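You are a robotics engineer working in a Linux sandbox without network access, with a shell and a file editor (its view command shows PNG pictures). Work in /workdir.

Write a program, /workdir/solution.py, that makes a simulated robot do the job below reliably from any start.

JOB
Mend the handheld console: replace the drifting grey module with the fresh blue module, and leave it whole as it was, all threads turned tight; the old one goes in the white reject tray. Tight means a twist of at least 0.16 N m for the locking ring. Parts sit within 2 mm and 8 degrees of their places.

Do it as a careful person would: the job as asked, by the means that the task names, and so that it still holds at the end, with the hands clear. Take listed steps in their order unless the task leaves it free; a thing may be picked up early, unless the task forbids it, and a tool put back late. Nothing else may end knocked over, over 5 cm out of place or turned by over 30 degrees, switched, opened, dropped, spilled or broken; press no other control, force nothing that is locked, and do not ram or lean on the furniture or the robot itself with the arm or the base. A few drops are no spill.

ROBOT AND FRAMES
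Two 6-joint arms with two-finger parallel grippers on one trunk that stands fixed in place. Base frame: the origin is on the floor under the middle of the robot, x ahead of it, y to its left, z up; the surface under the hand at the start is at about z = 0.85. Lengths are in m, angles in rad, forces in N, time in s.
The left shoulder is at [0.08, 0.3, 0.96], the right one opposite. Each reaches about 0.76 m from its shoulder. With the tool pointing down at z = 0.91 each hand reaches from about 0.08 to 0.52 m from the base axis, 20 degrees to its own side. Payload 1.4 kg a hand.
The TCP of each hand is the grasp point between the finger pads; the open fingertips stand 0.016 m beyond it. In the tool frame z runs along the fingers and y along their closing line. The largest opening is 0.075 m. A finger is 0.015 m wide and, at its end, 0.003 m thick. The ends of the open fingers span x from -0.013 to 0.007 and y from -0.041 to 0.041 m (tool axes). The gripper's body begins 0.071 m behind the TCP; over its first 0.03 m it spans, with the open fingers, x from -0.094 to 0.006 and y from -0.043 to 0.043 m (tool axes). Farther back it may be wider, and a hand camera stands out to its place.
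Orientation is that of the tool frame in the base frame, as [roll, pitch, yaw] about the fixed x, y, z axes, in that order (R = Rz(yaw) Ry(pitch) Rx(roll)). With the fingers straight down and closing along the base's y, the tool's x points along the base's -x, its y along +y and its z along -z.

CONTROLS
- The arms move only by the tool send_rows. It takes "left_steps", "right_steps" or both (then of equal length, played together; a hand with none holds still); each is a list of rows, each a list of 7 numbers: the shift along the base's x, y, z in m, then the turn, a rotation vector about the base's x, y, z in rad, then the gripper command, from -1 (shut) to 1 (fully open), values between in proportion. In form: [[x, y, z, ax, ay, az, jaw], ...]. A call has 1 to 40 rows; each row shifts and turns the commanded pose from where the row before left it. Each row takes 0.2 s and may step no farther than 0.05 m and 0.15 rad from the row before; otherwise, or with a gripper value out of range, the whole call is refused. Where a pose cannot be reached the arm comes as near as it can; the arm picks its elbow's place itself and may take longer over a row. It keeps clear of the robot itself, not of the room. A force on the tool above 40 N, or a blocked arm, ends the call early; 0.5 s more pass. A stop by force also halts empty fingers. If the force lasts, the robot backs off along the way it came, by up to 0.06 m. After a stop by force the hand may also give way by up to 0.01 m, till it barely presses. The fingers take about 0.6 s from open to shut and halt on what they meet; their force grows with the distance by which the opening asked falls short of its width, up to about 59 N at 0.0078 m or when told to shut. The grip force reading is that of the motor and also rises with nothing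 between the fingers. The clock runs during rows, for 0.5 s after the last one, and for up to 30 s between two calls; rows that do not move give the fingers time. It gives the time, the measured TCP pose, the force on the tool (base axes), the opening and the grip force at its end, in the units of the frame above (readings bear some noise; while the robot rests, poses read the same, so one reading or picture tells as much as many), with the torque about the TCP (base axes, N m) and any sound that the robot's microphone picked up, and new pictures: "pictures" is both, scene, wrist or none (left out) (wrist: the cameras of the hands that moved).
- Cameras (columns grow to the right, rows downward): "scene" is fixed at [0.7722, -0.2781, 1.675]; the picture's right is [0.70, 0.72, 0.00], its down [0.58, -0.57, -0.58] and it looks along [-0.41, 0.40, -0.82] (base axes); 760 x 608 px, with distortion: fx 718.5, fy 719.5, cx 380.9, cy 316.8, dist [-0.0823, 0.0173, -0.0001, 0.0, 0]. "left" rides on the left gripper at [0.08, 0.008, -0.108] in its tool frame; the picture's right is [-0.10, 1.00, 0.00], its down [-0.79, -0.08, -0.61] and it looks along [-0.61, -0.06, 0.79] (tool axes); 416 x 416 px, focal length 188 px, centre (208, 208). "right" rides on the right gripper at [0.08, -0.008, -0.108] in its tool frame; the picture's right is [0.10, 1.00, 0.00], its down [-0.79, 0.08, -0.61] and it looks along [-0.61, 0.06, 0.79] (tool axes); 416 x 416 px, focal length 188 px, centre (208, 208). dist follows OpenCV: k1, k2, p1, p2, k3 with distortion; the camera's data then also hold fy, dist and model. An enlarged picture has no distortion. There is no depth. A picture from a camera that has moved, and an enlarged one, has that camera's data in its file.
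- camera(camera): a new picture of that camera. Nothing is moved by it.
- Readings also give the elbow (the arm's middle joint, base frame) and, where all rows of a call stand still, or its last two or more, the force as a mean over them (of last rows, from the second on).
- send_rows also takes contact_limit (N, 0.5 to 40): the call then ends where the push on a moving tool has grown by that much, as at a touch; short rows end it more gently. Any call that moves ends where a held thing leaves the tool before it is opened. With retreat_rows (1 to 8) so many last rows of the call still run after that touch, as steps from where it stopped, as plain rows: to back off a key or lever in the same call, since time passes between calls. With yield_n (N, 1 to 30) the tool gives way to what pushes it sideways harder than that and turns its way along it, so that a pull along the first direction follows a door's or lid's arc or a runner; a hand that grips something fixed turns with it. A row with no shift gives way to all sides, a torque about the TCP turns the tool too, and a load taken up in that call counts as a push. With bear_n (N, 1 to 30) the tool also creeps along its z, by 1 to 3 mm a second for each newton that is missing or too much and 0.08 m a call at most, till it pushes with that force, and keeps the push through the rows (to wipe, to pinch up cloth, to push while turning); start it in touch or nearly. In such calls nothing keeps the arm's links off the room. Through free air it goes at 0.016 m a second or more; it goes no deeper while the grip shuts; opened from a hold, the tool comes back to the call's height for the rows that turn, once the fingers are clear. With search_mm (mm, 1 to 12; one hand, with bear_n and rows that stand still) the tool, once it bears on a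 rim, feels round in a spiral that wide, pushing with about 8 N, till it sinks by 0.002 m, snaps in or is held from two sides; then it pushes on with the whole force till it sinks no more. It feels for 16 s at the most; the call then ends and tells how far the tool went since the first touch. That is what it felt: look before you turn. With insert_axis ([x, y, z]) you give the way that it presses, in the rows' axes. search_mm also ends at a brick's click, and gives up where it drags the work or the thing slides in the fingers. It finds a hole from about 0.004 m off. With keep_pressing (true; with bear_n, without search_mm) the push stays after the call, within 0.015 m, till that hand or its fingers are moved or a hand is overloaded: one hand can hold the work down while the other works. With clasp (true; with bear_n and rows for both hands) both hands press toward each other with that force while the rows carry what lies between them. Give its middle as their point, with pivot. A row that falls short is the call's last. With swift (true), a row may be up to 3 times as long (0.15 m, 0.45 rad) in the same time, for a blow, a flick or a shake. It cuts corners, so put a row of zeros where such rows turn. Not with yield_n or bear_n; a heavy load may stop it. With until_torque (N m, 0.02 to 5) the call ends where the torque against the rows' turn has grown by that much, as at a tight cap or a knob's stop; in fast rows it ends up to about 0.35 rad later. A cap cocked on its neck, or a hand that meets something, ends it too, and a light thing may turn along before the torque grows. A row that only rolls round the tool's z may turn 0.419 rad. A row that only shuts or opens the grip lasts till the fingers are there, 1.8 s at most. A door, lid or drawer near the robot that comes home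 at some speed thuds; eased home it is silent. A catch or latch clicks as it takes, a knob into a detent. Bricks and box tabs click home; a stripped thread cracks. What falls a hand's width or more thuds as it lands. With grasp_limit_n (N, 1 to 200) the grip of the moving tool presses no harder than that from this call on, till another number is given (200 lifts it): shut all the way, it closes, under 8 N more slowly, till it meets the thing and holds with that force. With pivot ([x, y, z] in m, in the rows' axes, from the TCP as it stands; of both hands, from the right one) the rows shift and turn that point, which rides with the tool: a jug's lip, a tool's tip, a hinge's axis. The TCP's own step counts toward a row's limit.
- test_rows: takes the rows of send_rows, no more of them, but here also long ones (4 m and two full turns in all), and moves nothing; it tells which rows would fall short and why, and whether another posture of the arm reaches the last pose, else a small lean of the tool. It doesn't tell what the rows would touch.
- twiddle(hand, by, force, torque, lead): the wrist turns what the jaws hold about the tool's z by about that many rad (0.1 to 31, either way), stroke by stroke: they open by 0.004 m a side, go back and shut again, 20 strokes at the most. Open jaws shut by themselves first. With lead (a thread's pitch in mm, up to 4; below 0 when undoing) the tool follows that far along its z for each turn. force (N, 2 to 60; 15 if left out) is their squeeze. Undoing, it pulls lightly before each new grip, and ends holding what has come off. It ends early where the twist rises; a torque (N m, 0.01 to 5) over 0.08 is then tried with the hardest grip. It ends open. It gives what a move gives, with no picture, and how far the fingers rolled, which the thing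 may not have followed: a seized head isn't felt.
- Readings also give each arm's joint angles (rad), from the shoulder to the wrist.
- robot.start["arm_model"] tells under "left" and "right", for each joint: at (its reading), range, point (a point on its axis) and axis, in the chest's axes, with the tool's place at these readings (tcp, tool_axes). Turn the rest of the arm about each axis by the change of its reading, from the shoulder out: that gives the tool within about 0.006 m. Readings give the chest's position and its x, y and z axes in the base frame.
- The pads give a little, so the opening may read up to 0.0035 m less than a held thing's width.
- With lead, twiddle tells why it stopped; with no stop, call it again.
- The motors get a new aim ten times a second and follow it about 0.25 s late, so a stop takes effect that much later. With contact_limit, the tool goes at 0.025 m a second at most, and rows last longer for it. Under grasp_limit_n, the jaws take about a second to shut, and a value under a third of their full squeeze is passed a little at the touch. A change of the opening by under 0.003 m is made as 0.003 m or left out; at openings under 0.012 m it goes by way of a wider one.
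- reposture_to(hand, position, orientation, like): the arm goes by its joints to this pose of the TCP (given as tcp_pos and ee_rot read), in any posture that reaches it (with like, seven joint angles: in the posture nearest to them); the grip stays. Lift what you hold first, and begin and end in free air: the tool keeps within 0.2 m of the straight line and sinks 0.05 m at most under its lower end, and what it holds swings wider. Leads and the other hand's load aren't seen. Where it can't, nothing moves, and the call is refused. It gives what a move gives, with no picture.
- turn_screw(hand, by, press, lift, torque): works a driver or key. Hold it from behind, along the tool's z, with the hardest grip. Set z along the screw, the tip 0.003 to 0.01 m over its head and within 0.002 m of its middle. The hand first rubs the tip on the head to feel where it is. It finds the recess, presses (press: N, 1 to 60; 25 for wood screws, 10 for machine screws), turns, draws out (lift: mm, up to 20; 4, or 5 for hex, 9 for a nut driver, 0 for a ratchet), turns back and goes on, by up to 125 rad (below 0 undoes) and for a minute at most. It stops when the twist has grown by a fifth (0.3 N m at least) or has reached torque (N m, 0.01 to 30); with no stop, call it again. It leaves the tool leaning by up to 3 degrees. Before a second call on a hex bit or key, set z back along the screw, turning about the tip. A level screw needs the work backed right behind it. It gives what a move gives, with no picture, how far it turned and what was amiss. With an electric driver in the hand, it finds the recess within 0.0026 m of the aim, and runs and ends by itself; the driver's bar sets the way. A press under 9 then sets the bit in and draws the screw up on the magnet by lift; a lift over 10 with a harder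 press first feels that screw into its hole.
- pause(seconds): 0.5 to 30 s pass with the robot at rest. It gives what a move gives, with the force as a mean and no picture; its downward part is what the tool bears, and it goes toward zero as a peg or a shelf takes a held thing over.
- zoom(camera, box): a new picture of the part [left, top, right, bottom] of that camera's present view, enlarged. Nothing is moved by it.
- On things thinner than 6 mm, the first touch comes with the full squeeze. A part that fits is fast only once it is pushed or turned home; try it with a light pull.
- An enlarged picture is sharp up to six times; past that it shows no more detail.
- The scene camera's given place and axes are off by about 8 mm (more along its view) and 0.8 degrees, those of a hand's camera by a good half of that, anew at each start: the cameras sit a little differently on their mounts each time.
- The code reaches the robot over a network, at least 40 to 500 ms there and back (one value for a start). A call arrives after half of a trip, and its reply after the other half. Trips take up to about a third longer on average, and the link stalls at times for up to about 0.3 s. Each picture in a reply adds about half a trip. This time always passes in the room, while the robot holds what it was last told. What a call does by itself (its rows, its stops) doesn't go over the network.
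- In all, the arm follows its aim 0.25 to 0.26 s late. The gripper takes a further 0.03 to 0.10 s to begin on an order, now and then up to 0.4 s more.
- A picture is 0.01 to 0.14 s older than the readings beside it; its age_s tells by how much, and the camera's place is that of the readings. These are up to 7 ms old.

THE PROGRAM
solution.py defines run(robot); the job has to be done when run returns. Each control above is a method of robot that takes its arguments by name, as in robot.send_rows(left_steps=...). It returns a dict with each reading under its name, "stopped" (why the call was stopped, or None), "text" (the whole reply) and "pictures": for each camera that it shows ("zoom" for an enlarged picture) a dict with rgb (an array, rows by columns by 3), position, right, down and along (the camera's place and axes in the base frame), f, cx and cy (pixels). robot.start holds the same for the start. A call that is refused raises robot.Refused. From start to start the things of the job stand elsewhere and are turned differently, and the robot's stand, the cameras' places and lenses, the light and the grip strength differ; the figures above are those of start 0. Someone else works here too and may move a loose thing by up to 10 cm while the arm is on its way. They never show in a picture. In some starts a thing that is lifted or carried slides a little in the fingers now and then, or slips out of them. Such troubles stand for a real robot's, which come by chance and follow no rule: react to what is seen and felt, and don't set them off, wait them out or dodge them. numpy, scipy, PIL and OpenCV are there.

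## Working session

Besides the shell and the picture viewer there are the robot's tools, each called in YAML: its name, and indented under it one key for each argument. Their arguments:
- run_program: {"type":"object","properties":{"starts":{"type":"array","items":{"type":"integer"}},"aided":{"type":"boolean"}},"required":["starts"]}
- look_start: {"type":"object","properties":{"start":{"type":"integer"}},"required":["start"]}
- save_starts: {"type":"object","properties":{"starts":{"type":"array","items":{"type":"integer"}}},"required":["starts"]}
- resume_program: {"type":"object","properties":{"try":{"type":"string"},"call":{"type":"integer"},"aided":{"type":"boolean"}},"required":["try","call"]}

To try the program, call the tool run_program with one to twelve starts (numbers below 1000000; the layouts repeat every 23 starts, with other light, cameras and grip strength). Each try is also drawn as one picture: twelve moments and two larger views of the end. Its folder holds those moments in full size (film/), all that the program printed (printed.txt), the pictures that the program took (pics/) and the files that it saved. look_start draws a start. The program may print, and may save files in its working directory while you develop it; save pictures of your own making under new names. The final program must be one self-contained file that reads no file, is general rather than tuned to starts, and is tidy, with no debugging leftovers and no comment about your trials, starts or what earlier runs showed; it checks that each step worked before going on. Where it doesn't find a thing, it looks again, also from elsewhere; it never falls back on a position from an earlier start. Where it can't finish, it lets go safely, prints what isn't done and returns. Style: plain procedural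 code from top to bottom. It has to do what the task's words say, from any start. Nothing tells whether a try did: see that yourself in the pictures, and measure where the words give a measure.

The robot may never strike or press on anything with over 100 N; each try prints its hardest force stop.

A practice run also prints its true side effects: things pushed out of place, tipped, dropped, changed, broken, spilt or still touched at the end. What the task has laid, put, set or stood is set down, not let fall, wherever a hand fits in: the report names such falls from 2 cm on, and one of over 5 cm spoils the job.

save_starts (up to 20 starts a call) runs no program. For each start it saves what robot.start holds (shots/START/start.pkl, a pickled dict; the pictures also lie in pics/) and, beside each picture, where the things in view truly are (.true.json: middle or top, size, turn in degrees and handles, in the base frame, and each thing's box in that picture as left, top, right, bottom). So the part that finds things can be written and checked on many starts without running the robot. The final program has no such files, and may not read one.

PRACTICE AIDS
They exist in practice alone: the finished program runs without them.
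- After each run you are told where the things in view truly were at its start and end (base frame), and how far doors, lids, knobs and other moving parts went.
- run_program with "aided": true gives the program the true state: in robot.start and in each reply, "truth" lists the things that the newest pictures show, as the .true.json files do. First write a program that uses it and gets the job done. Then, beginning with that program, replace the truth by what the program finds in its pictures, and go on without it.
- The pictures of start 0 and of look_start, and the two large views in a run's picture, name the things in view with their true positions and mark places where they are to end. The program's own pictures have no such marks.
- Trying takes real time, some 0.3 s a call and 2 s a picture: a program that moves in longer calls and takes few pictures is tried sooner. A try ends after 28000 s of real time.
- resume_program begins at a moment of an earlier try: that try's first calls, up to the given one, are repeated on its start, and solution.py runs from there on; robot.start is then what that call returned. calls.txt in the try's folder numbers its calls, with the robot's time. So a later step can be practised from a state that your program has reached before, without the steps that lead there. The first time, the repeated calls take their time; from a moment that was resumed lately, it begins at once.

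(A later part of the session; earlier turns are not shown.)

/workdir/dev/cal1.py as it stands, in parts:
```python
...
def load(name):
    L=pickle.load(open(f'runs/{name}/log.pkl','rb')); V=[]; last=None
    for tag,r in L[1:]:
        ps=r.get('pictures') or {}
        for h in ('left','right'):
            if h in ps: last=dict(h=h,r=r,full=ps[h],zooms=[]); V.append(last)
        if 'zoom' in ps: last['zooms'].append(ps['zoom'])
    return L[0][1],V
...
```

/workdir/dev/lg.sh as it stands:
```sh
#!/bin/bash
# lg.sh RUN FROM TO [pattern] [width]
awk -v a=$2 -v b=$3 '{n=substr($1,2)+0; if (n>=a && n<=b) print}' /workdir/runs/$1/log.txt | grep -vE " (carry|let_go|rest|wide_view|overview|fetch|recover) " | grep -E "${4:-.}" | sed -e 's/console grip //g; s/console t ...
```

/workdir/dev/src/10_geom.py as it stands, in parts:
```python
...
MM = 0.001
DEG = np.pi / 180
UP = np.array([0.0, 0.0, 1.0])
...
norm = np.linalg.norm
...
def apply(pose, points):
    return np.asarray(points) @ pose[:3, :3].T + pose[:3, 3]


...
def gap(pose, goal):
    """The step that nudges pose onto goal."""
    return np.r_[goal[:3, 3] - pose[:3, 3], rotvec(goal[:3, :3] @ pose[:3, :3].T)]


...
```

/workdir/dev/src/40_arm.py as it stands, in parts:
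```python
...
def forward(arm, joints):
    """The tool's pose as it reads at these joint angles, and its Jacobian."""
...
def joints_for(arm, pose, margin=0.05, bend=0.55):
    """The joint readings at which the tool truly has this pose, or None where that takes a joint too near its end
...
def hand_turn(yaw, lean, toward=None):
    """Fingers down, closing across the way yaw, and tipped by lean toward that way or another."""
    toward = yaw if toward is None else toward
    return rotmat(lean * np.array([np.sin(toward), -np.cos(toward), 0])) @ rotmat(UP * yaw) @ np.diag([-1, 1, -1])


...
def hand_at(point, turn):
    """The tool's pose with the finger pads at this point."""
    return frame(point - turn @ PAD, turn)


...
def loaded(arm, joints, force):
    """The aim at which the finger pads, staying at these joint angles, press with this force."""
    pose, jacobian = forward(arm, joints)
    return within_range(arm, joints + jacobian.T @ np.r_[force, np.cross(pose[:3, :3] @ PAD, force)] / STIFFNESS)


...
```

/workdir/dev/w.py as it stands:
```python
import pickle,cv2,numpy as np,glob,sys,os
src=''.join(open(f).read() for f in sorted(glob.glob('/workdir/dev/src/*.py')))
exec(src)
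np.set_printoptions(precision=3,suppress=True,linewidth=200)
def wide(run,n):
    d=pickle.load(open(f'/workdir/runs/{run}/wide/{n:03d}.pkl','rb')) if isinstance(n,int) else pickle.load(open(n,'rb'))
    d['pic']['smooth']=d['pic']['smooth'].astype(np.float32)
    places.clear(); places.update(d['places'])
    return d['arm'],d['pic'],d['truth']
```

```bash
cd /workdir; cat > /tmp/a.py <<'E'
exec(open('/workdir/dev/w.py').read())
for run in ('042_start2','038_start13','042_start4'):
    d=pickle.load(open(f'/workdir/runs/{run}/cp_1.pkl','rb'))
    right=d['arms']['right']; C=d['world']['places']['console']
    for sp in ([-7,-116,9],[-30,-116,9],[-30,-100,9]):
      spot=np.array(sp)*MM
      for lean in (21,25,29,33,37):
        turn=hand_turn(-10*DEG,lean*DEG,65*DEG)
        q=joints_for(right,hand_at(apply(C,spot),turn),0.03,0.3)
        h=joints_for(right,hand_at(apply(C,spot)+UP*.05,turn),0.03,0.3)
        if q is None: print(run,lean,None); continue
        a=loaded(right,q,-23*UP)
        g=gap(forward(right,q)[0],forward(right,a)[0])
        print(run,sp,lean,'q',q,'hover',None if h is None else h[2].round(2),'defl mm',round(norm(g[:3])*1e3),'rad',round(norm(g[3:]),3))
E
python3 /tmp/a.py
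```

```text
042_start2 [-7, -116, 9] 21 q [0.487 0.818 1.098 0.916 1.337 0.727] hover 0.91 defl mm 115 rad 0.352
042_start2 [-7, -116, 9] 25 q [0.472 0.76  1.22  0.797 1.291 0.726] hover 1.05 defl mm 123 rad 0.383
042_start2 [-7, -116, 9] 29 q [0.457 0.712 1.329 0.681 1.245 0.728] hover 1.18 defl mm 130 rad 0.41
042_start2 [-7, -116, 9] 33 q [0.442 0.672 1.428 0.567 1.198 0.733] hover 1.3 defl mm 137 rad 0.435
042_start2 [-7, -116, 9] 37 q [0.427 0.638 1.519 0.454 1.15  0.742] hover 1.4 defl mm 143 rad 0.458
042_start2 [-30, -116, 9] 21 q [0.51  0.723 1.263 0.841 1.344 0.75 ] hover 1.1 defl mm 112 rad 0.351
042_start2 [-30, -116, 9] 25 q [0.495 0.673 1.37  0.728 1.299 0.749] hover 1.22 defl mm 120 rad 0.381
042_start2 [-30, -116, 9] 29 q [0.48  0.629 1.468 0.618 1.254 0.75 ] hover 1.33 defl mm 127 rad 0.409
042_start2 [-30, -116, 9] 33 q [0.464 0.592 1.56  0.507 1.208 0.755] hover 1.44 defl mm 134 rad 0.435
042_start2 [-30, -116, 9] 37 q [0.449 0.562 1.645 0.396 1.161 0.763] hover 1.53 defl mm 140 rad 0.457
042_start2 [-30, -100, 9] 21 q [0.54  0.757 1.204 0.859 1.353 0.778] hover 1.03 defl mm 115 rad 0.359
042_start2 [-30, -100, 9] 25 q [0.526 0.703 1.319 0.741 1.31  0.778] hover 1.17 defl mm 123 rad 0.39
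042_start2 [-30, -100, 9] 29 q [0.511 0.657 1.423 0.626 1.267 0.78 ] hover 1.29 defl mm 131 rad 0.419
042_start2 [-30, -100, 9] 33 q [0.496 0.618 1.519 0.512 1.222 0.785] hover 1.39 defl mm 138 rad 0.445
042_start2 [-30, -100, 9] 37 q [0.482 0.586 1.608 0.397 1.178 0.794] hover 1.49 defl mm 144 rad 0.468
038_start13 [-7, -116, 9] 21 q [0.567 1.049 0.678 1.152 1.373 0.774] hover None defl mm 116 rad 0.335
038_start13 [-7, -116, 9] 25 q [0.554 0.948 0.889 0.983 1.332 0.775] hover 0.63 defl mm 124 rad 0.37
038_start13 [-7, -116, 9] 29 q [0.541 0.875 1.048 0.839 1.29  0.779] hover 0.86 defl mm 132 rad 0.402
038_start13 [-7, -116, 9] 33 q [0.529 0.819 1.18  0.705 1.248 0.785] hover 1.02 defl mm 140 rad 0.431
038_start13 [-7, -116, 9] 37 q [0.516 0.774 1.295 0.576 1.205 0.795] hover 1.16 defl mm 148 rad 0.458
038_start13 [-30, -116, 9] 21 q [0.59  0.909 0.939 1.026 1.38  0.797] hover 0.7 defl mm 113 rad 0.335
038_start13 [-30, -116, 9] 25 q [0.578 0.837 1.092 0.887 1.34  0.798] hover 0.9 defl mm 121 rad 0.369
038_start13 [-30, -116, 9] 29 q [0.565 0.778 1.221 0.756 1.3   0.801] hover 1.06 defl mm 129 rad 0.401
038_start13 [-30, -116, 9] 33 q [0.552 0.73  1.336 0.631 1.259 0.807] hover 1.2 defl mm 137 rad 0.43
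038_start13 [-30, -116, 9] 37 q [0.539 0.691 1.439 0.507 1.217 0.817] hover 1.32 defl mm 145 rad 0.457
038_start13 [-30, -100, 9] 21 q [0.617 0.961 0.843 1.065 1.389 0.822] hover 0.54 defl mm 116 rad 0.342
038_start13 [-30, -100, 9] 25 q [0.605 0.879 1.016 0.914 1.35  0.824] hover 0.81 defl mm 125 rad 0.377
038_start13 [-30, -100, 9] 29 q [0.593 0.815 1.158 0.776 1.311 0.827] hover 0.99 defl mm 133 rad 0.409
038_start13 [-30, -100, 9] 33 q [0.581 0.763 1.28  0.645 1.272 0.834] hover 1.14 defl mm 141 rad 0.44
038_start13 [-30, -100, 9] 37 q [0.568 0.721 1.389 0.517 1.233 0.843] hover 1.26 defl mm 149 rad 0.467
042_start4 [-7, -116, 9] 21 q [0.672 1.018 0.71  0.971 1.377 0.889] hover None defl mm 149 rad 0.455
042_start4 [-7, -116, 9] 25 q [0.662 0.917 0.922 0.798 1.344 0.891] hover 0.68 defl mm 158 rad 0.487
042_start4 [-7, -116, 9] 29 q [0.651 0.843 1.083 0.647 1.31  0.895] hover 0.9 defl mm 167 rad 0.517
042_start4 [-7, -116, 9] 33 q [0.641 0.785 1.218 0.507 1.276 0.901] hover 1.07 defl mm 175 rad 0.543
042_start4 [-7, -116, 9] 37 q [0.63  0.738 1.336 0.372 1.242 0.91 ] hover 1.21 defl mm 182 rad 0.567
042_start4 [-30, -116, 9] 21 q [0.7   0.895 0.938 0.86  1.386 0.916] hover 0.7 defl mm 147 rad 0.455
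042_start4 [-30, -116, 9] 25 q [0.69  0.819 1.1   0.713 1.355 0.918] hover 0.92 defl mm 156 rad 0.487
042_start4 [-30, -116, 9] 29 q [0.68  0.757 1.236 0.574 1.323 0.921] hover 1.08 defl mm 164 rad 0.517
042_start4 [-30, -116, 9] 33 q [0.67  0.706 1.356 0.441 1.291 0.927] hover 1.22 defl mm 172 rad 0.544
042_start4 [-30, -116, 9] 37 q [0.66  0.665 1.464 0.31  1.258 0.936] hover 1.34 defl mm 180 rad 0.568
042_start4 [-30, -100, 9] 21 q [0.724 0.96  0.82  0.911 1.394 0.939] hover 0.5 defl mm 150 rad 0.462
042_start4 [-30, -100, 9] 25 q [0.715 0.871 1.006 0.75  1.365 0.941] hover 0.8 defl mm 159 rad 0.495
042_start4 [-30, -100, 9] 29 q [0.705 0.802 1.157 0.603 1.334 0.944] hover 0.99 defl mm 168 rad 0.526
042_start4 [-30, -100, 9] 33 q [0.696 0.747 1.286 0.465 1.304 0.95 ] hover 1.15 defl mm 177 rad 0.553
042_start4 [-30, -100, 9] 37 q [0.686 0.703 1.401 0.33  1.273 0.959] hover 1.28 defl mm 185 rad 0.578
```

View /workdir/runs/042_start5/film.png

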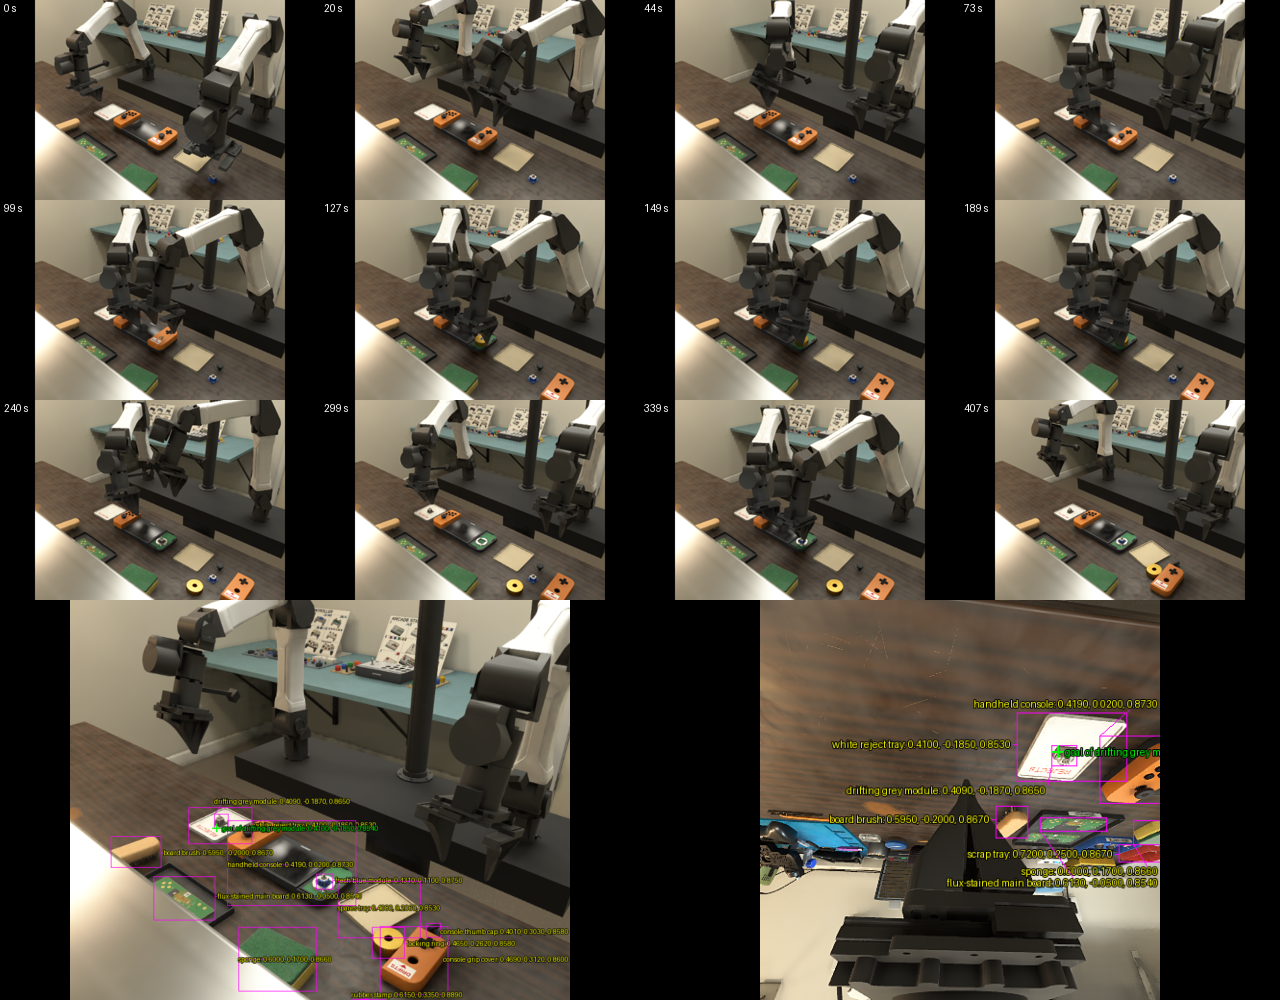

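```bash
cd /workdir; python3 - <<'E'
import json,glob
for s in (5,10):
    t=json.load(open(glob.glob(f'shots/{s}/**/*scene*.true.json',recursive=True)[0]))
    for o in (t if isinstance(t,list) else t.get('things',t)):
        print({k:v for k,v in o.items() if k not in('box',)})
    print()
E
```

```text
{'name': 'fresh blue module', 'centre': [0.453, 0.316, 0.861], 'size': [0.024, 0.021, 0.022], 'yaw': -101.0, 'tilt': 0, 'foot_top_z': [0.85, 0.872]}
{'name': 'console grip cover', 'centre': [0.42, 0.111, 0.874], 'size': [0.054, 0.1, 0.02], 'yaw': -90.0, 'tilt': 0, 'foot_top_z': [0.864, 0.884]}
{'name': 'console thumb cap', 'centre': [0.432, 0.111, 0.887], 'size': [0.02, 0.02, 0.018], 'yaw': -90.0, 'tilt': 0, 'foot_top_z': [0.878, 0.896]}
{'name': 'white reject tray', 'top': [0.41, -0.185, 0.854], 'size': [0.082, 0.092], 'yaw': -90.0}
{'name': 'spares tray', 'centre': [0.41, 0.225, 0.853], 'size': [0.09, 0.1, 0.007], 'yaw': -90.0, 'tilt': 0, 'foot_top_z': [0.85, 0.857]}
{'name': 'white reject tray', 'centre': [0.41, -0.185, 0.853], 'size': [0.09, 0.1, 0.007], 'yaw': -90.0, 'tilt': 0, 'foot_top_z': [0.85, 0.857]}
{'name': 'rubber stamp', 'centre': [0.615, 0.335, 0.889], 'size': [0.062, 0.032, 0.078], 'yaw': -90.0, 'tilt': 0, 'foot_top_z': [0.85, 0.928], 'handles': [[0.615, 0.335, 0.911]]}
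{'name': 'board brush', 'centre': [0.595, -0.2, 0.867], 'size': [0.095, 0.036, 0.034], 'yaw': -10.0, 'tilt': 0, 'foot_top_z': [0.85, 0.884]}
{'name': 'sponge', 'centre': [0.6, 0.17, 0.866], 'corners': [[0.636, 0.13, 0.853], [0.623, 0.219, 0.853], [0.564, 0.21, 0.867], [0.577, 0.121, 0.879]], 'top_z': 0.882}
{'name': 'handheld console', 'centre': [0.42, 0.02, 0.873], 'size': [0.236, 0.1, 0.046], 'yaw': -90.0, 'tilt': 0, 'foot_top_z': [0.85, 0.896]}
{'name': 'flux-stained main board', 'centre': [0.613, -0.05, 0.854], 'size': [0.133, 0.059, 0.004], 'yaw': -90.0, 'tilt': 0, 'foot_top_z': [0.852, 0.856]}
{'name': 'board tray', 'centre': [0.655, -0.05, 0.856], 'size': [0.18, 0.19, 0.012], 'yaw': -90.0, 'tilt': 0, 'foot_top_z': [0.85, 0.862]}
{'name': 'new joystick module', 'centre': [0.696, 0.084, 0.863], 'size': [0.021, 0.016, 0.022], 'yaw': -90.0, 'tilt': 0, 'foot_top_z': [0.852, 0.874]}
{'name': 'parts tray', 'centre': [0.72, 0.12, 0.861], 'size': [0.124, 0.096, 0.022], 'yaw': -90.0, 'tilt': 0, 'foot_top_z': [0.85, 0.872]}
{'name': 'new thumb cap', 'centre': [0.742, 0.16, 0.861], 'size': [0.025, 0.024, 0.019], 'yaw': -90.0, 'tilt': 0, 'foot_top_z': [0.852, 0.871]}
{'name': 'new thumb cap', 'centre': [0.742, 0.122, 0.861], 'size': [0.025, 0.024, 0.019], 'yaw': -90.0, 'tilt': 0, 'foot_top_z': [0.852, 0.871]}

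{'name': 'fresh blue module', 'centre': [0.448, 0.319, 0.865], 'size': [0.024, 0.021, 0.022], 'yaw': -92.0, 'tilt': 0, 'foot_top_z': [0.854, 0.876]}
{'name': 'console grip cover', 'centre': [0.47, 0.161, 0.874], 'size': [0.054, 0.1, 0.02], 'yaw': -90.0, 'tilt': 0, 'foot_top_z': [0.864, 0.884]}
{'name': 'console thumb cap', 'centre': [0.482, 0.161, 0.887], 'size': [0.02, 0.02, 0.018], 'yaw': -90.0, 'tilt': 0, 'foot_top_z': [0.878, 0.896]}
{'name': 'white reject tray', 'top': [0.46, -0.135, 0.854], 'size': [0.082, 0.092], 'yaw': -90.0}
{'name': 'spares tray', 'centre': [0.465, 0.291, 0.853], 'size': [0.09, 0.1, 0.007], 'yaw': -129.0, 'tilt': 0, 'foot_top_z': [0.85, 0.857]}
{'name': 'white reject tray', 'centre': [0.46, -0.135, 0.853], 'size': [0.09, 0.1, 0.007], 'yaw': -90.0, 'tilt': 0, 'foot_top_z': [0.85, 0.857]}
{'name': 'handheld console', 'centre': [0.47, 0.07, 0.873], 'size': [0.236, 0.1, 0.046], 'yaw': -90.0, 'tilt': 0, 'foot_top_z': [0.85, 0.896]}
{'name': 'sponge', 'centre': [0.65, 0.22, 0.866], 'corners': [[0.686, 0.18, 0.853], [0.673, 0.269, 0.853], [0.614, 0.26, 0.867], [0.627, 0.171, 0.879]], 'top_z': 0.882}
{'name': 'rubber stamp', 'centre': [0.665, 0.385, 0.889], 'size': [0.062, 0.032, 0.078], 'yaw': -90.0, 'tilt': 0, 'foot_top_z': [0.85, 0.928], 'handles': [[0.665, 0.385, 0.911]]}
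{'name': 'board brush', 'centre': [0.645, -0.15, 0.867], 'size': [0.095, 0.036, 0.034], 'yaw': -10.0, 'tilt': 0, 'foot_top_z': [0.85, 0.884]}
{'name': 'repair ticket', 'centre': [0.637, 0.5, 0.85], 'size': [0.127, 0.076, 0.0], 'yaw': -90.0, 'tilt': 0, 'foot_top_z': [0.85, 0.85]}
{'name': 'scrap tray', 'centre': [0.77, 0.3, 0.867], 'size': [0.104, 0.096, 0.034], 'yaw': -90.0, 'tilt': 0, 'foot_top_z': [0.85, 0.884]}
{'name': 'ink pad', 'centre': [0.75, 0.495, 0.858], 'size': [0.11, 0.144, 0.016], 'yaw': -90.0, 'tilt': 0, 'foot_top_z': [0.85, 0.866]}
{'name': 'parts tray', 'centre': [0.77, 0.17, 0.861], 'size': [0.124, 0.096, 0.022], 'yaw': -90.0, 'tilt': 0, 'foot_top_z': [0.85, 0.872]}
{'name': 'flux-stained main board', 'centre': [0.663, 0.0, 0.854], 'size': [0.133, 0.059, 0.004], 'yaw': -90.0, 'tilt': 0, 'foot_top_z': [0.852, 0.856]}
{'name': 'flux brush', 'centre': [0.818, -0.25, 0.855], 'size': [0.225, 0.009, 0.01], 'yaw': -88.0, 'tilt': 0, 'foot_top_z': [0.85, 0.86]}
```

```bash
cd /workdir; cat > /tmp/a.py <<'E'
exec(open('/workdir/dev/w.py').read())
d=pickle.load(open(f'/workdir/runs/042_start2/cp_1.pkl','rb'))
L=d['arms']['left']; print(L['offsets'],L['range'])
L['offsets']=np.zeros(6)
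for lean in (14,20,26):
  for y in (0.0,0.1,0.2,0.3,0.4):
    s=''
    for x in (0.3,0.35,0.4,0.45,0.5,0.55,0.6):
        q=joints_for(L,hand_at(np.array([x,y,0.864+0.04]),hand_turn(0,lean*DEG)),-1,0)
        s+=' | %.2f %.2f'%(q[2],q[3]) if q is not None else ' |    --    '
    print(lean,y,s)
E
python3 /tmp/a.py; for r in 042_start9 042_start14 042_start3 042_start2 042_start5 041_start1; do echo $r; grep -B1 -E "\] take_hold|TROUBLE in take_hold" runs/$r/log.txt | grep " move " | sed 's/.*pads//' | cut -c1-90; done
```

```text
[-0.     0.003 -0.001 -0.048 -0.002 -0.046] [[-2.583 -1.536  0.035 -1.536  0.035 -2.059]
 [ 3.019  2.059  3.054  1.536  3.107  2.059]]
14 0.0  | 1.59 1.00 | 1.40 1.04 | 1.16 1.12 | 0.79 1.27 |    --     |    --     |    --    
14 0.1  | 1.94 0.89 | 1.77 0.90 | 1.56 0.95 | 1.29 1.03 | 0.92 1.18 |    --     |    --    
14 0.2  | 2.16 0.84 | 1.98 0.84 | 1.77 0.87 | 1.52 0.93 | 1.21 1.04 | 0.73 1.25 |    --    
14 0.3  | 2.23 0.83 | 2.05 0.82 | 1.84 0.84 | 1.60 0.90 | 1.30 1.00 | 0.86 1.18 |    --    
14 0.4  | 2.16 0.84 | 1.98 0.84 | 1.77 0.87 | 1.52 0.93 | 1.21 1.04 | 0.73 1.25 |    --    
20 0.0  | 1.67 0.91 | 1.52 0.93 | 1.31 0.98 | 1.02 1.08 | 0.47 1.32 |    --     |    --    
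20 0.1  | 2.03 0.79 | 1.88 0.79 | 1.69 0.82 | 1.45 0.88 | 1.15 0.98 | 0.65 1.19 |    --    
20 0.2  | 2.25 0.75 | 2.09 0.72 | 1.90 0.73 | 1.67 0.78 | 1.40 0.86 | 1.03 1.00 |    --    
20 0.3  | 2.33 0.74 | 2.16 0.70 | 1.97 0.71 | 1.74 0.75 | 1.47 0.83 | 1.13 0.95 | 0.50 1.24
20 0.4  | 2.25 0.75 | 2.09 0.72 | 1.90 0.73 | 1.67 0.78 | 1.40 0.86 | 1.03 1.00 |    --    
26 0.0  | 1.76 0.82 | 1.62 0.82 | 1.44 0.85 | 1.21 0.91 | 0.86 1.04 |    --     |    --    
26 0.1  | 2.11 0.70 | 1.98 0.68 | 1.81 0.68 | 1.60 0.72 | 1.34 0.80 | 0.98 0.93 |    --    
26 0.2  | 2.34 0.65 | 2.19 0.60 | 2.02 0.60 | 1.81 0.62 | 1.57 0.69 | 1.26 0.79 | 0.81 0.98
26 0.3  | 2.42 0.65 | 2.27 0.58 | 2.09 0.57 | 1.88 0.59 | 1.64 0.65 | 1.34 0.75 | 0.93 0.92
26 0.4  | 2.34 0.65 | 2.19 0.60 | 2.02 0.60 | 1.81 0.62 | 1.57 0.69 | 1.26 0.79 | 0.81 0.98
042_start9
 [419.8  62.3 892.4] w 39.1 F 0.4 err (-1.7 1.0 -0.1 | 0.2 0.1 -0.0)
 [408.5  62.4 876.7] w 75.0 F 0.9 err (-0.7 0.9 0.0 | 0.2 0.3 0.2)
 [422.3  61.6 877.6] w 65.1 F 0.3 err (0.6 -0.2 0.2 | -0.0 -0.1 -0.1)
 [419.6  60.6 878.7] w 39.9 F 0.4 err (-0.1 -0.6 0.7 | 0.1 0.1 -0.2)
 [310.4  11.9 868.2] w 39.9 F -0.1 err (0.5 -0.1 1.3 | -0.2 -0.1 0.0)
 [496.7 246.6 865.6] w 39.7 F -0.4 err (0.1 -0.3 2.2 | -0.0 0.4 -0.3)
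 [494.8 248.2 863. ] w 39.7 F 0.3 err (1.0 -0.3 -0.6 | 0.1 0.1 -0.0)
 [504.4 148.9 865. ] w 64.7 F -1.5 err (-0.5 -0.6 2.8 | -0.0 0.0 0.1)
 [415.8  61.3 877.9] w 64.7 F -0.7 err (-2.0 0.1 -0.5 | 0.1 0.3 0.0)
 [439.6 335.  859.4] w 73.9 F -0.3 err (0.7 -0.7 -0.7 | -0.0 0.2 0.0)
 [443.  264.3 864.9] w 39.1 F -1.1 err (0.3 -1.1 0.2 | -0.2 0.2 0.1)
042_start14
 [430.9 107.9 893.8] w 39.0 F -0.8 err (0.8 -1.1 0.4 | -0.0 0.0 0.1)
 [418.  109.1 878.5] w 74.9 F -0.3 err (0.3 -0.0 1.2 | -0.1 0.0 -0.0)
 [428.7 109.9 877.5] w 64.9 F -0.8 err (-0.5 1.0 0.2 | 0.0 0.2 0.0)
 [429.4 108.6 878.4] w 40.0 F -0.8 err (0.1 -0.5 -0.4 | 0.2 -0.0 0.1)
 [316.7  25.7 867.6] w 39.7 F -0.9 err (0.3 -0.3 0.4 | -0.1 0.0 -0.1)
 [ 327.2 -135.6  868.6] w 39.7 F 0.4 err (2.2 1.5 0.3 | 0.0 -0.0 0.2)
 [503.  293.2 862. ] w 64.7 F -1.1 err (-1.5 -2.0 -1.3 | 0.1 0.3 -0.2)
 [429.2 109.5 878.6] w 65.0 F -0.2 err (1.5 0.3 -0.2 | 0.1 0.0 0.0)
 [436.6 382.7 863.5] w 73.8 F -1.1 err (-2.0 -0.3 0.4 | -0.1 0.2 -0.1)
 [447.3 311.3 867.7] w 38.9 F -1.6 err (-0.3 -1.1 0.7 | -0.0 0.3 -0.2)
042_start3
 [437.3 159.7 891.8] w 39.0 F -0.6 err (-1.0 1.2 -1.4 | 0.1 0.3 0.1)
 [425.3 159.4 876.9] w 75.0 F 0.7 err (-0.7 0.6 -0.1 | -0.0 0.3 0.1)
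 [437.6 159.3 877.8] w 64.8 F -0.9 err (-0.4 1.1 0.2 | -0.0 0.0 0.1)
 [438.1 158.1 878.1] w 39.9 F -0.2 err (-0.1 -0.6 -0.6 | -0.0 0.3 -0.1)
 [333.9  76.  870. ] w 39.6 F -1.1 err (1.0 -0.5 2.2 | -0.1 -0.0 -0.2)
 [515.2  56.1 869.5] w 39.9 F -0.4 err (-1.8 -0.8 1.2 | -0.1 0.1 -0.1)
 [519.1  55.6 867.8] w 39.6 F -0.2 err (1.1 1.1 -0.4 | -0.0 -0.3 0.2)
 [514.8 343.3 865.3] w 64.8 F 1.1 err (1.2 -0.3 1.5 | 0.0 -0.0 -0.3)
 [436.4 157.9 879.8] w 64.8 F -0.6 err (-0.2 0.1 0.6 | -0.1 0.2 0.3)
 [448.1 431.  862.4] w 74.1 F 0.6 err (-0.1 -1.4 -0.5 | 0.1 -0.1 -0.1)
 [458.5 363.4 868.4] w 39.0 F 0.5 err (0.7 0.8 1.3 | -0.0 -0.2 0.0)
042_start2
 [495.  109.3 894.5] w 39.1 F 0.2 err (-0.6 0.2 1.1 | -0.3 -0.1 0.1)
 [483.9 109.3 876.9] w 74.9 F -0.7 err (0.3 0.1 -0.2 | 0.1 0.3 0.1)
 [495.7 109.2 879.7] w 65.0 F -0.5 err (-0.1 0.1 2.1 | -0.2 -0.2 0.0)
 [494.1 108.5 882.3] w 40.0 F -0.1 err (-0.7 -1.4 3.6 | 0.0 -0.2 0.1)
 [387.8  22.3 867. ] w 40.0 F 1.1 err (-1.0 0.4 0.2 | -0.1 -0.0 -0.1)
 [457.3 320.5 865.3] w 39.6 F 1.3 err (1.0 -1.4 0.3 | -0.2 0.0 -0.3)
 [455.  321.2 863.9] w 39.8 F -0.5 err (-1.0 1.0 -0.9 | -0.0 0.3 -0.0)
 [569.6 254.1 871.1] w 64.8 F -0.3 err (2.2 -0.5 7.5 | 0.0 -0.9 0.2)
 [570.1 241.8 867.6] w 64.5 F 0.7 err (0.7 0.4 4.3 | -0.0 -0.6 -0.0)
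042_start5
 [427.1 112.6 893.6] w 38.9 F 0.4 err (-1.7 0.7 0.4 | 0.2 0.2 0.1)
 [417.7 111.9 877.8] w 74.8 F -0.3 err (0.2 -0.8 0.3 | -0.1 -0.1 0.1)
 [429.8 112.7 879.4] w 64.9 F 0.0 err (0.5 -0.2 1.8 | 0.1 -0.1 -0.1)
 [429.1 113.2 879. ] w 40.0 F -1.2 err (-0.3 0.4 0.1 | 0.1 -0.0 -0.1)
 [319.9  45.2 867.7] w 40.0 F -1.4 err (1.1 -0.2 0.5 | -0.1 0.0 -0.1)
 [446.  320.7 866.3] w 39.6 F 0.9 err (-0.7 -0.3 0.2 | 0.1 -0.0 0.1)
 [450.1 334.9 875.3] w 64.7 F 6.2 err (-0.4 1.1 11.0 | 0.2 -0.2 0.3)
 [449.3 332.2 875.1] w 64.7 F 5.9 err (1.0 1.8 10.8 | 0.6 -0.5 0.1)
 [448.1 314.9 874.5] w 64.9 F 6.9 err (-1.8 6.1 10.7 | 1.4 -0.1 0.4)
 [453.1 293.3 874.2] w 65.3 F 6.7 err (-0.3 5.5 10.0 | 1.6 -0.4 0.1)
041_start1
 [479.2 113.4 891.5] w 39.0 F -0.5 err (-0.6 -0.3 -1.6 | 0.2 0.2 -0.2)
 [467.8 114.4 878.5] w 75.0 F 0.0 err (0.3 0.5 1.6 | 0.0 0.3 -0.1)
 [479.7 113.5 879.1] w 65.0 F -0.4 err (-0.1 0.3 1.5 | 0.1 -0.1 0.0)
 [476.9 114.1 878.4] w 40.0 F -0.3 err (-2.2 -1.2 -0.2 | 0.0 0.4 0.0)
 [374.9  22.2 865.8] w 40.0 F -1.6 err (-1.0 -0.6 -0.3 | -0.3 0.1 0.1)
 [367.4  86.  867. ] w 39.8 F 0.0 err (-0.4 0.0 0.7 | 0.2 0.1 0.0)
 [367.5  85.1 865.8] w 39.8 F 0.5 err (-0.2 -0.5 -0.1 | 0.0 0.2 0.2)
 [552.3 298.5 862.1] w 64.8 F -0.5 err (-1.5 -0.5 -1.5 | -0.3 0.4 -0.1)
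 [478.5 114.6 881. ] w 65.0 F 0.9 err (0.4 -0.2 1.9 | -0.0 -0.1 0.0)
 [488.3 387.  861.8] w 74.0 F 0.3 err (1.5 -0.3 -0.6 | -0.2 -0.0 0.2)
 [497.1 317.1 866.2] w 39.0 F 0.1 err (0.3 -1.5 -0.5 | 0.0 -0.2 -0.1)
```

```bash
cd /workdir; for r in 042_start9 042_start14 042_start3 042_start2 042_start5 041_start1 038_start13; do echo $r; grep -E "\] (slide_in|feel_for_stick|push_home)" runs/$r/log.txt | cut -c1-110; done; dev/lg.sh 042_start9 305 330 . 170
```

```text
042_start9
[189 357] slide_in h 1.6 rel (-1.3 0.3 1.6 | -0.2 0.3 0.1)
[191 362] push_home True h 0.8
[204 387] slide_in h 1.6 rel (-1.1 1.5 1.6 | 0.0 -0.1 -0.1)
[303 532] slide_in h -0.9 rel (-1.1 0.3 -0.9 | 0.2 0.3 0.2)
[305 537] push_home True h -1.3
[320 564] feel_for_stick h 2.1 rel (-1.2 0.5 2.1 | 0.0 0.2 0.1)
[322 569] push_home True h 1.4
042_start14
[169 360] slide_in h 1.1 rel (-1.7 -0.2 1.1 | 0.1 0.1 -0.1)
[171 366] push_home True h 0.8
[184 394] slide_in h 1.7 rel (-0.8 1.0 1.7 | 0.3 -0.1 -0.3)
[283 559] slide_in h -0.7 rel (-0.5 0.8 -0.7 | 0.2 0.2 0.1)
[285 564] push_home True h -1.1
[300 594] feel_for_stick h 2.5 rel (-1.7 -0.4 2.5 | -0.1 -0.0 -0.1)
[302 600] push_home True h 1.5
042_start3
[181 344] slide_in h 2.1 rel (-1.5 -0.6 2.1 | -0.3 0.1 0.2)
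[183 349] push_home True h 1.0
[196 374] slide_in h 1.9 rel (-1.5 0.2 1.9 | 0.1 0.1 -0.4)
[301 533] slide_in h -1.1 rel (-0.4 -0.7 -1.1 | 0.2 0.3 -0.0)
[303 538] push_home True h -2.3
[320 572] feel_for_stick h 2.7 rel (-0.9 0.4 2.7 | 0.2 0.0 -0.1)
[322 577] push_home True h 1.2
042_start2
[188 366] slide_in h 2.0 rel (-1.5 0.0 2.0 | -0.2 0.1 -0.1)
[190 372] push_home True h 0.9
042_start5
[176 336] slide_in h 1.5 rel (-2.2 0.8 1.5 | 0.1 0.3 0.1)
[178 341] push_home True h 0.3
041_start1
[183 375] slide_in h 1.3 rel (-2.1 0.1 1.3 | -0.2 0.5 -0.1)
[185 381] push_home True h 0.2
[198 409] slide_in h 1.6 rel (-0.5 0.1 1.6 | 0.3 -0.1 -0.5)
[296 572] slide_in h -1.0 rel (-1.0 0.8 -1.0 | 0.1 0.1 0.2)
[298 577] push_home True h -1.7
[313 607] feel_for_stick h 2.1 rel (-1.0 0.7 2.1 | 0.1 0.2 -0.1)
[315 612] push_home True h 1.5
038_start13
[176 338] slide_in h 4.9 rel (-1.9 -1.0 4.9 | -0.8 0.3 0.2)
[181 348] slide_in h 1.6 rel (-1.8 -0.1 1.6 | -0.2 0.4 0.1)
[183 353] push_home True h 0.6
[196 379] slide_in h 1.3 rel (-1.5 0.8 1.3 | 0.3 0.3 -0.2)
[285 527] slide_in h -0.5 rel (-0.3 0.7 -0.5 | 0.4 0.0 -0.1)
[287 533] push_home True h -1.4
[304 568] feel_for_stick h 8.9 rel (2.6 -1.2 8.9 | -0.5 -1.0 0.1)
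[313 586] feel_for_stick h 8.8 rel (1.6 1.9 8.8 | 0.0 -0.6 0.1)
[322 604] feel_for_stick h 8.8 rel (1.8 0.9 8.8 | 0.3 -0.6 -0.2)
[330 619] feel_for_stick h 3.1 rel (-1.6 1.1 3.1 | 0.1 0.2 -0.1)
[332 625] push_home True h 1.2
[305 537] push_home True h -1.3
[307 540] ==== STEP 10 put on the thumb cap | blue module [428, 59, 875] y-90.0 t0(old); cover [417, 61, 906] y-89.0 t0(old); cap [456, 261, 859] y-90.0 t0(old); console 
[308 544] travel l pads [442.2 264. 905.8] w 39.1 F -1.6 err (-0.4 -0.8 1.4 | -0.3 0.2 0.0)
[309 544] rec#52 thumbcap q=0.95 (442.7 265.5 849.2 | 0.5 -0.3 -0.4) d(0.0 0.6 0.2 | 0.5 -0.3 0.2)
[309 544] locate thumb cap True (442.7 265.5 849.2 | 0.0 0.0 -0.4) | cap [456, 261, 859] y-90.0 t0
[310 546] move l pads [443. 264.3 864.9] w 39.1 F -1.1 err (0.3 -1.1 0.2 | -0.2 0.2 0.1)
[311 549] take_hold l pads [442.9 265. 864.9] w 10.7 F 0.4
[312 550] move l pads [443.3 265.3 879.1] w 10.5 F -0.7 err (0.4 0.4 -0.8 | 0.0 -0.1 -0.0)
[313 550] fit#53 shape2 q=0.79 (443.3 264.0 862.5 | 0.1 -2.0 -0.0) d(0.0 -1.3 -1.2 | 0.3 -2.0 0.4)
[313 550] see_in_hand True l pads [443.3 265.3 879.1] w 10.5 F -0.7 part (443.3 264.0 862.5 | 0.1 -2.0 -0.0) hold (0.5 1.4 16.7 | -0.3 -12.0 -0.3) | cap [456, 260, 873] y
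[314 555] move l pads [419.9 63.5 911.1] w 18.9 F 0.5 err (1.4 1.2 -0.3 | 0.3 -0.2 0.3)
[314 555] hold_console r pads [407.4 -58.3 867.3] w 0.0 F 21.3
[315 555] fit#54 shape2 q=0.91 (419.7 62.2 894.1 | 0.6 -0.2 -0.2) d(0.3 -0.0 -0.3 | 0.3 -0.0 0.0)
[315 555] see_in_hand True l pads [419.9 63.5 911.1] w 18.9 F 0.5 part (419.7 62.2 894.1 | 0.6 -0.2 -0.2) hold (0.2 1.5 16.9 | -0.7 -12.0 -0.3) | cap [431, 62, 903] y-91.
[316 555] fit#55 shape6 q=0.99 (416.6 60.0 862.9 | 0.0 0.3 -0.7) d(-1.4 -0.9 -1.5 | 0.0 0.3 -0.1)
[316 555] look_at_console (416.6 60.0 862.9 | 0.0 0.0 -0.7) cover [415, 60, 874] y-90.0 t0; cap [431, 62, 903] y-91.0 t2; console [416, -31, 873] y-90.0 t0
[317 556] move l pads [416.8 63.9 903.4] w 18.9 F -1.2 err (0.0 2.4 -1.7 | 0.5 0.2 -0.0)
[320 564] feel_for_stick h 2.1 rel (-1.2 0.5 2.1 | 0.0 0.2 0.1)
[321 566] >> None heard: snap
[322 569] push_home True h 1.4
[325 575] travel l pads [359.6 319.4 963.3] w 38.9 F -0.3 err (-0.5 -0.5 3.3 | -0.4 -0.4 -0.1)
[327 579] move r pads [411.7 -53.6 895.9] w 0.0 F -0.3 err (0.4 0.6 0.9 | 0.3 0.1 0.1)
[328 583] travel r pads [ 357.8 -318.4 960. ] w 0.0 F -0.6 err (-2.1 1.5 0.0 | 0.2 0.2 0.2)
[328 583] END blue module [427, 59, 875] y-89.0 t0(old); cover [415, 60, 874] y-90.0 t0(old); cap [431, 62, 903] y-91.0 t2(old); console [416, -31, 873] y-90.0 t0(old); l
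```

```bash
cd /workdir; ls runs/042_start5/wide runs/042_start9/wide | tr '\n' ' '; cat > /tmp/a.py <<'E'
import cv2,numpy as np,glob
ims=[]
for r in ('042_start9','042_start14','042_start3','042_start2','041_start1','038_start13'):
    f=sorted(glob.glob(f'/workdir/runs/{r}/wide/*.jpg'))
    f=[x for x in f if 55<int(x[-7:-4])<70]
    if f: ims.append(cv2.resize(cv2.imread(f[0]),(416,416)))
while len(ims)<6: ims.append(ims[0]*0)
cv2.imwrite('/tmp/p.png',np.vstack([np.hstack(ims[:3]),np.hstack(ims[3:6])]))
E
python3 /tmp/a.py
```

```text
runs/042_start5/wide: 003.jpg 003.pkl 005.jpg 005.pkl 032.jpg 032.pkl 050.jpg 050.pkl 063.jpg 063.pkl 119.jpg 119.pkl 141.jpg 141.pkl 155.jpg 155.pkl 157.jpg 157.pkl 159.jpg 159.pkl 185.jpg 185.pkl 187.jpg 187.pkl  runs/042_start9/wide: 003.jpg 003.pkl 005.jpg 005.pkl 032.jpg 032.pkl 050.jpg 050.pkl 063.jpg 063.pkl 119.jpg 119.pkl 141.jpg 141.pkl 155.jpg 155.pkl 157.jpg 157.pkl 159.jpg 159.pkl 
```

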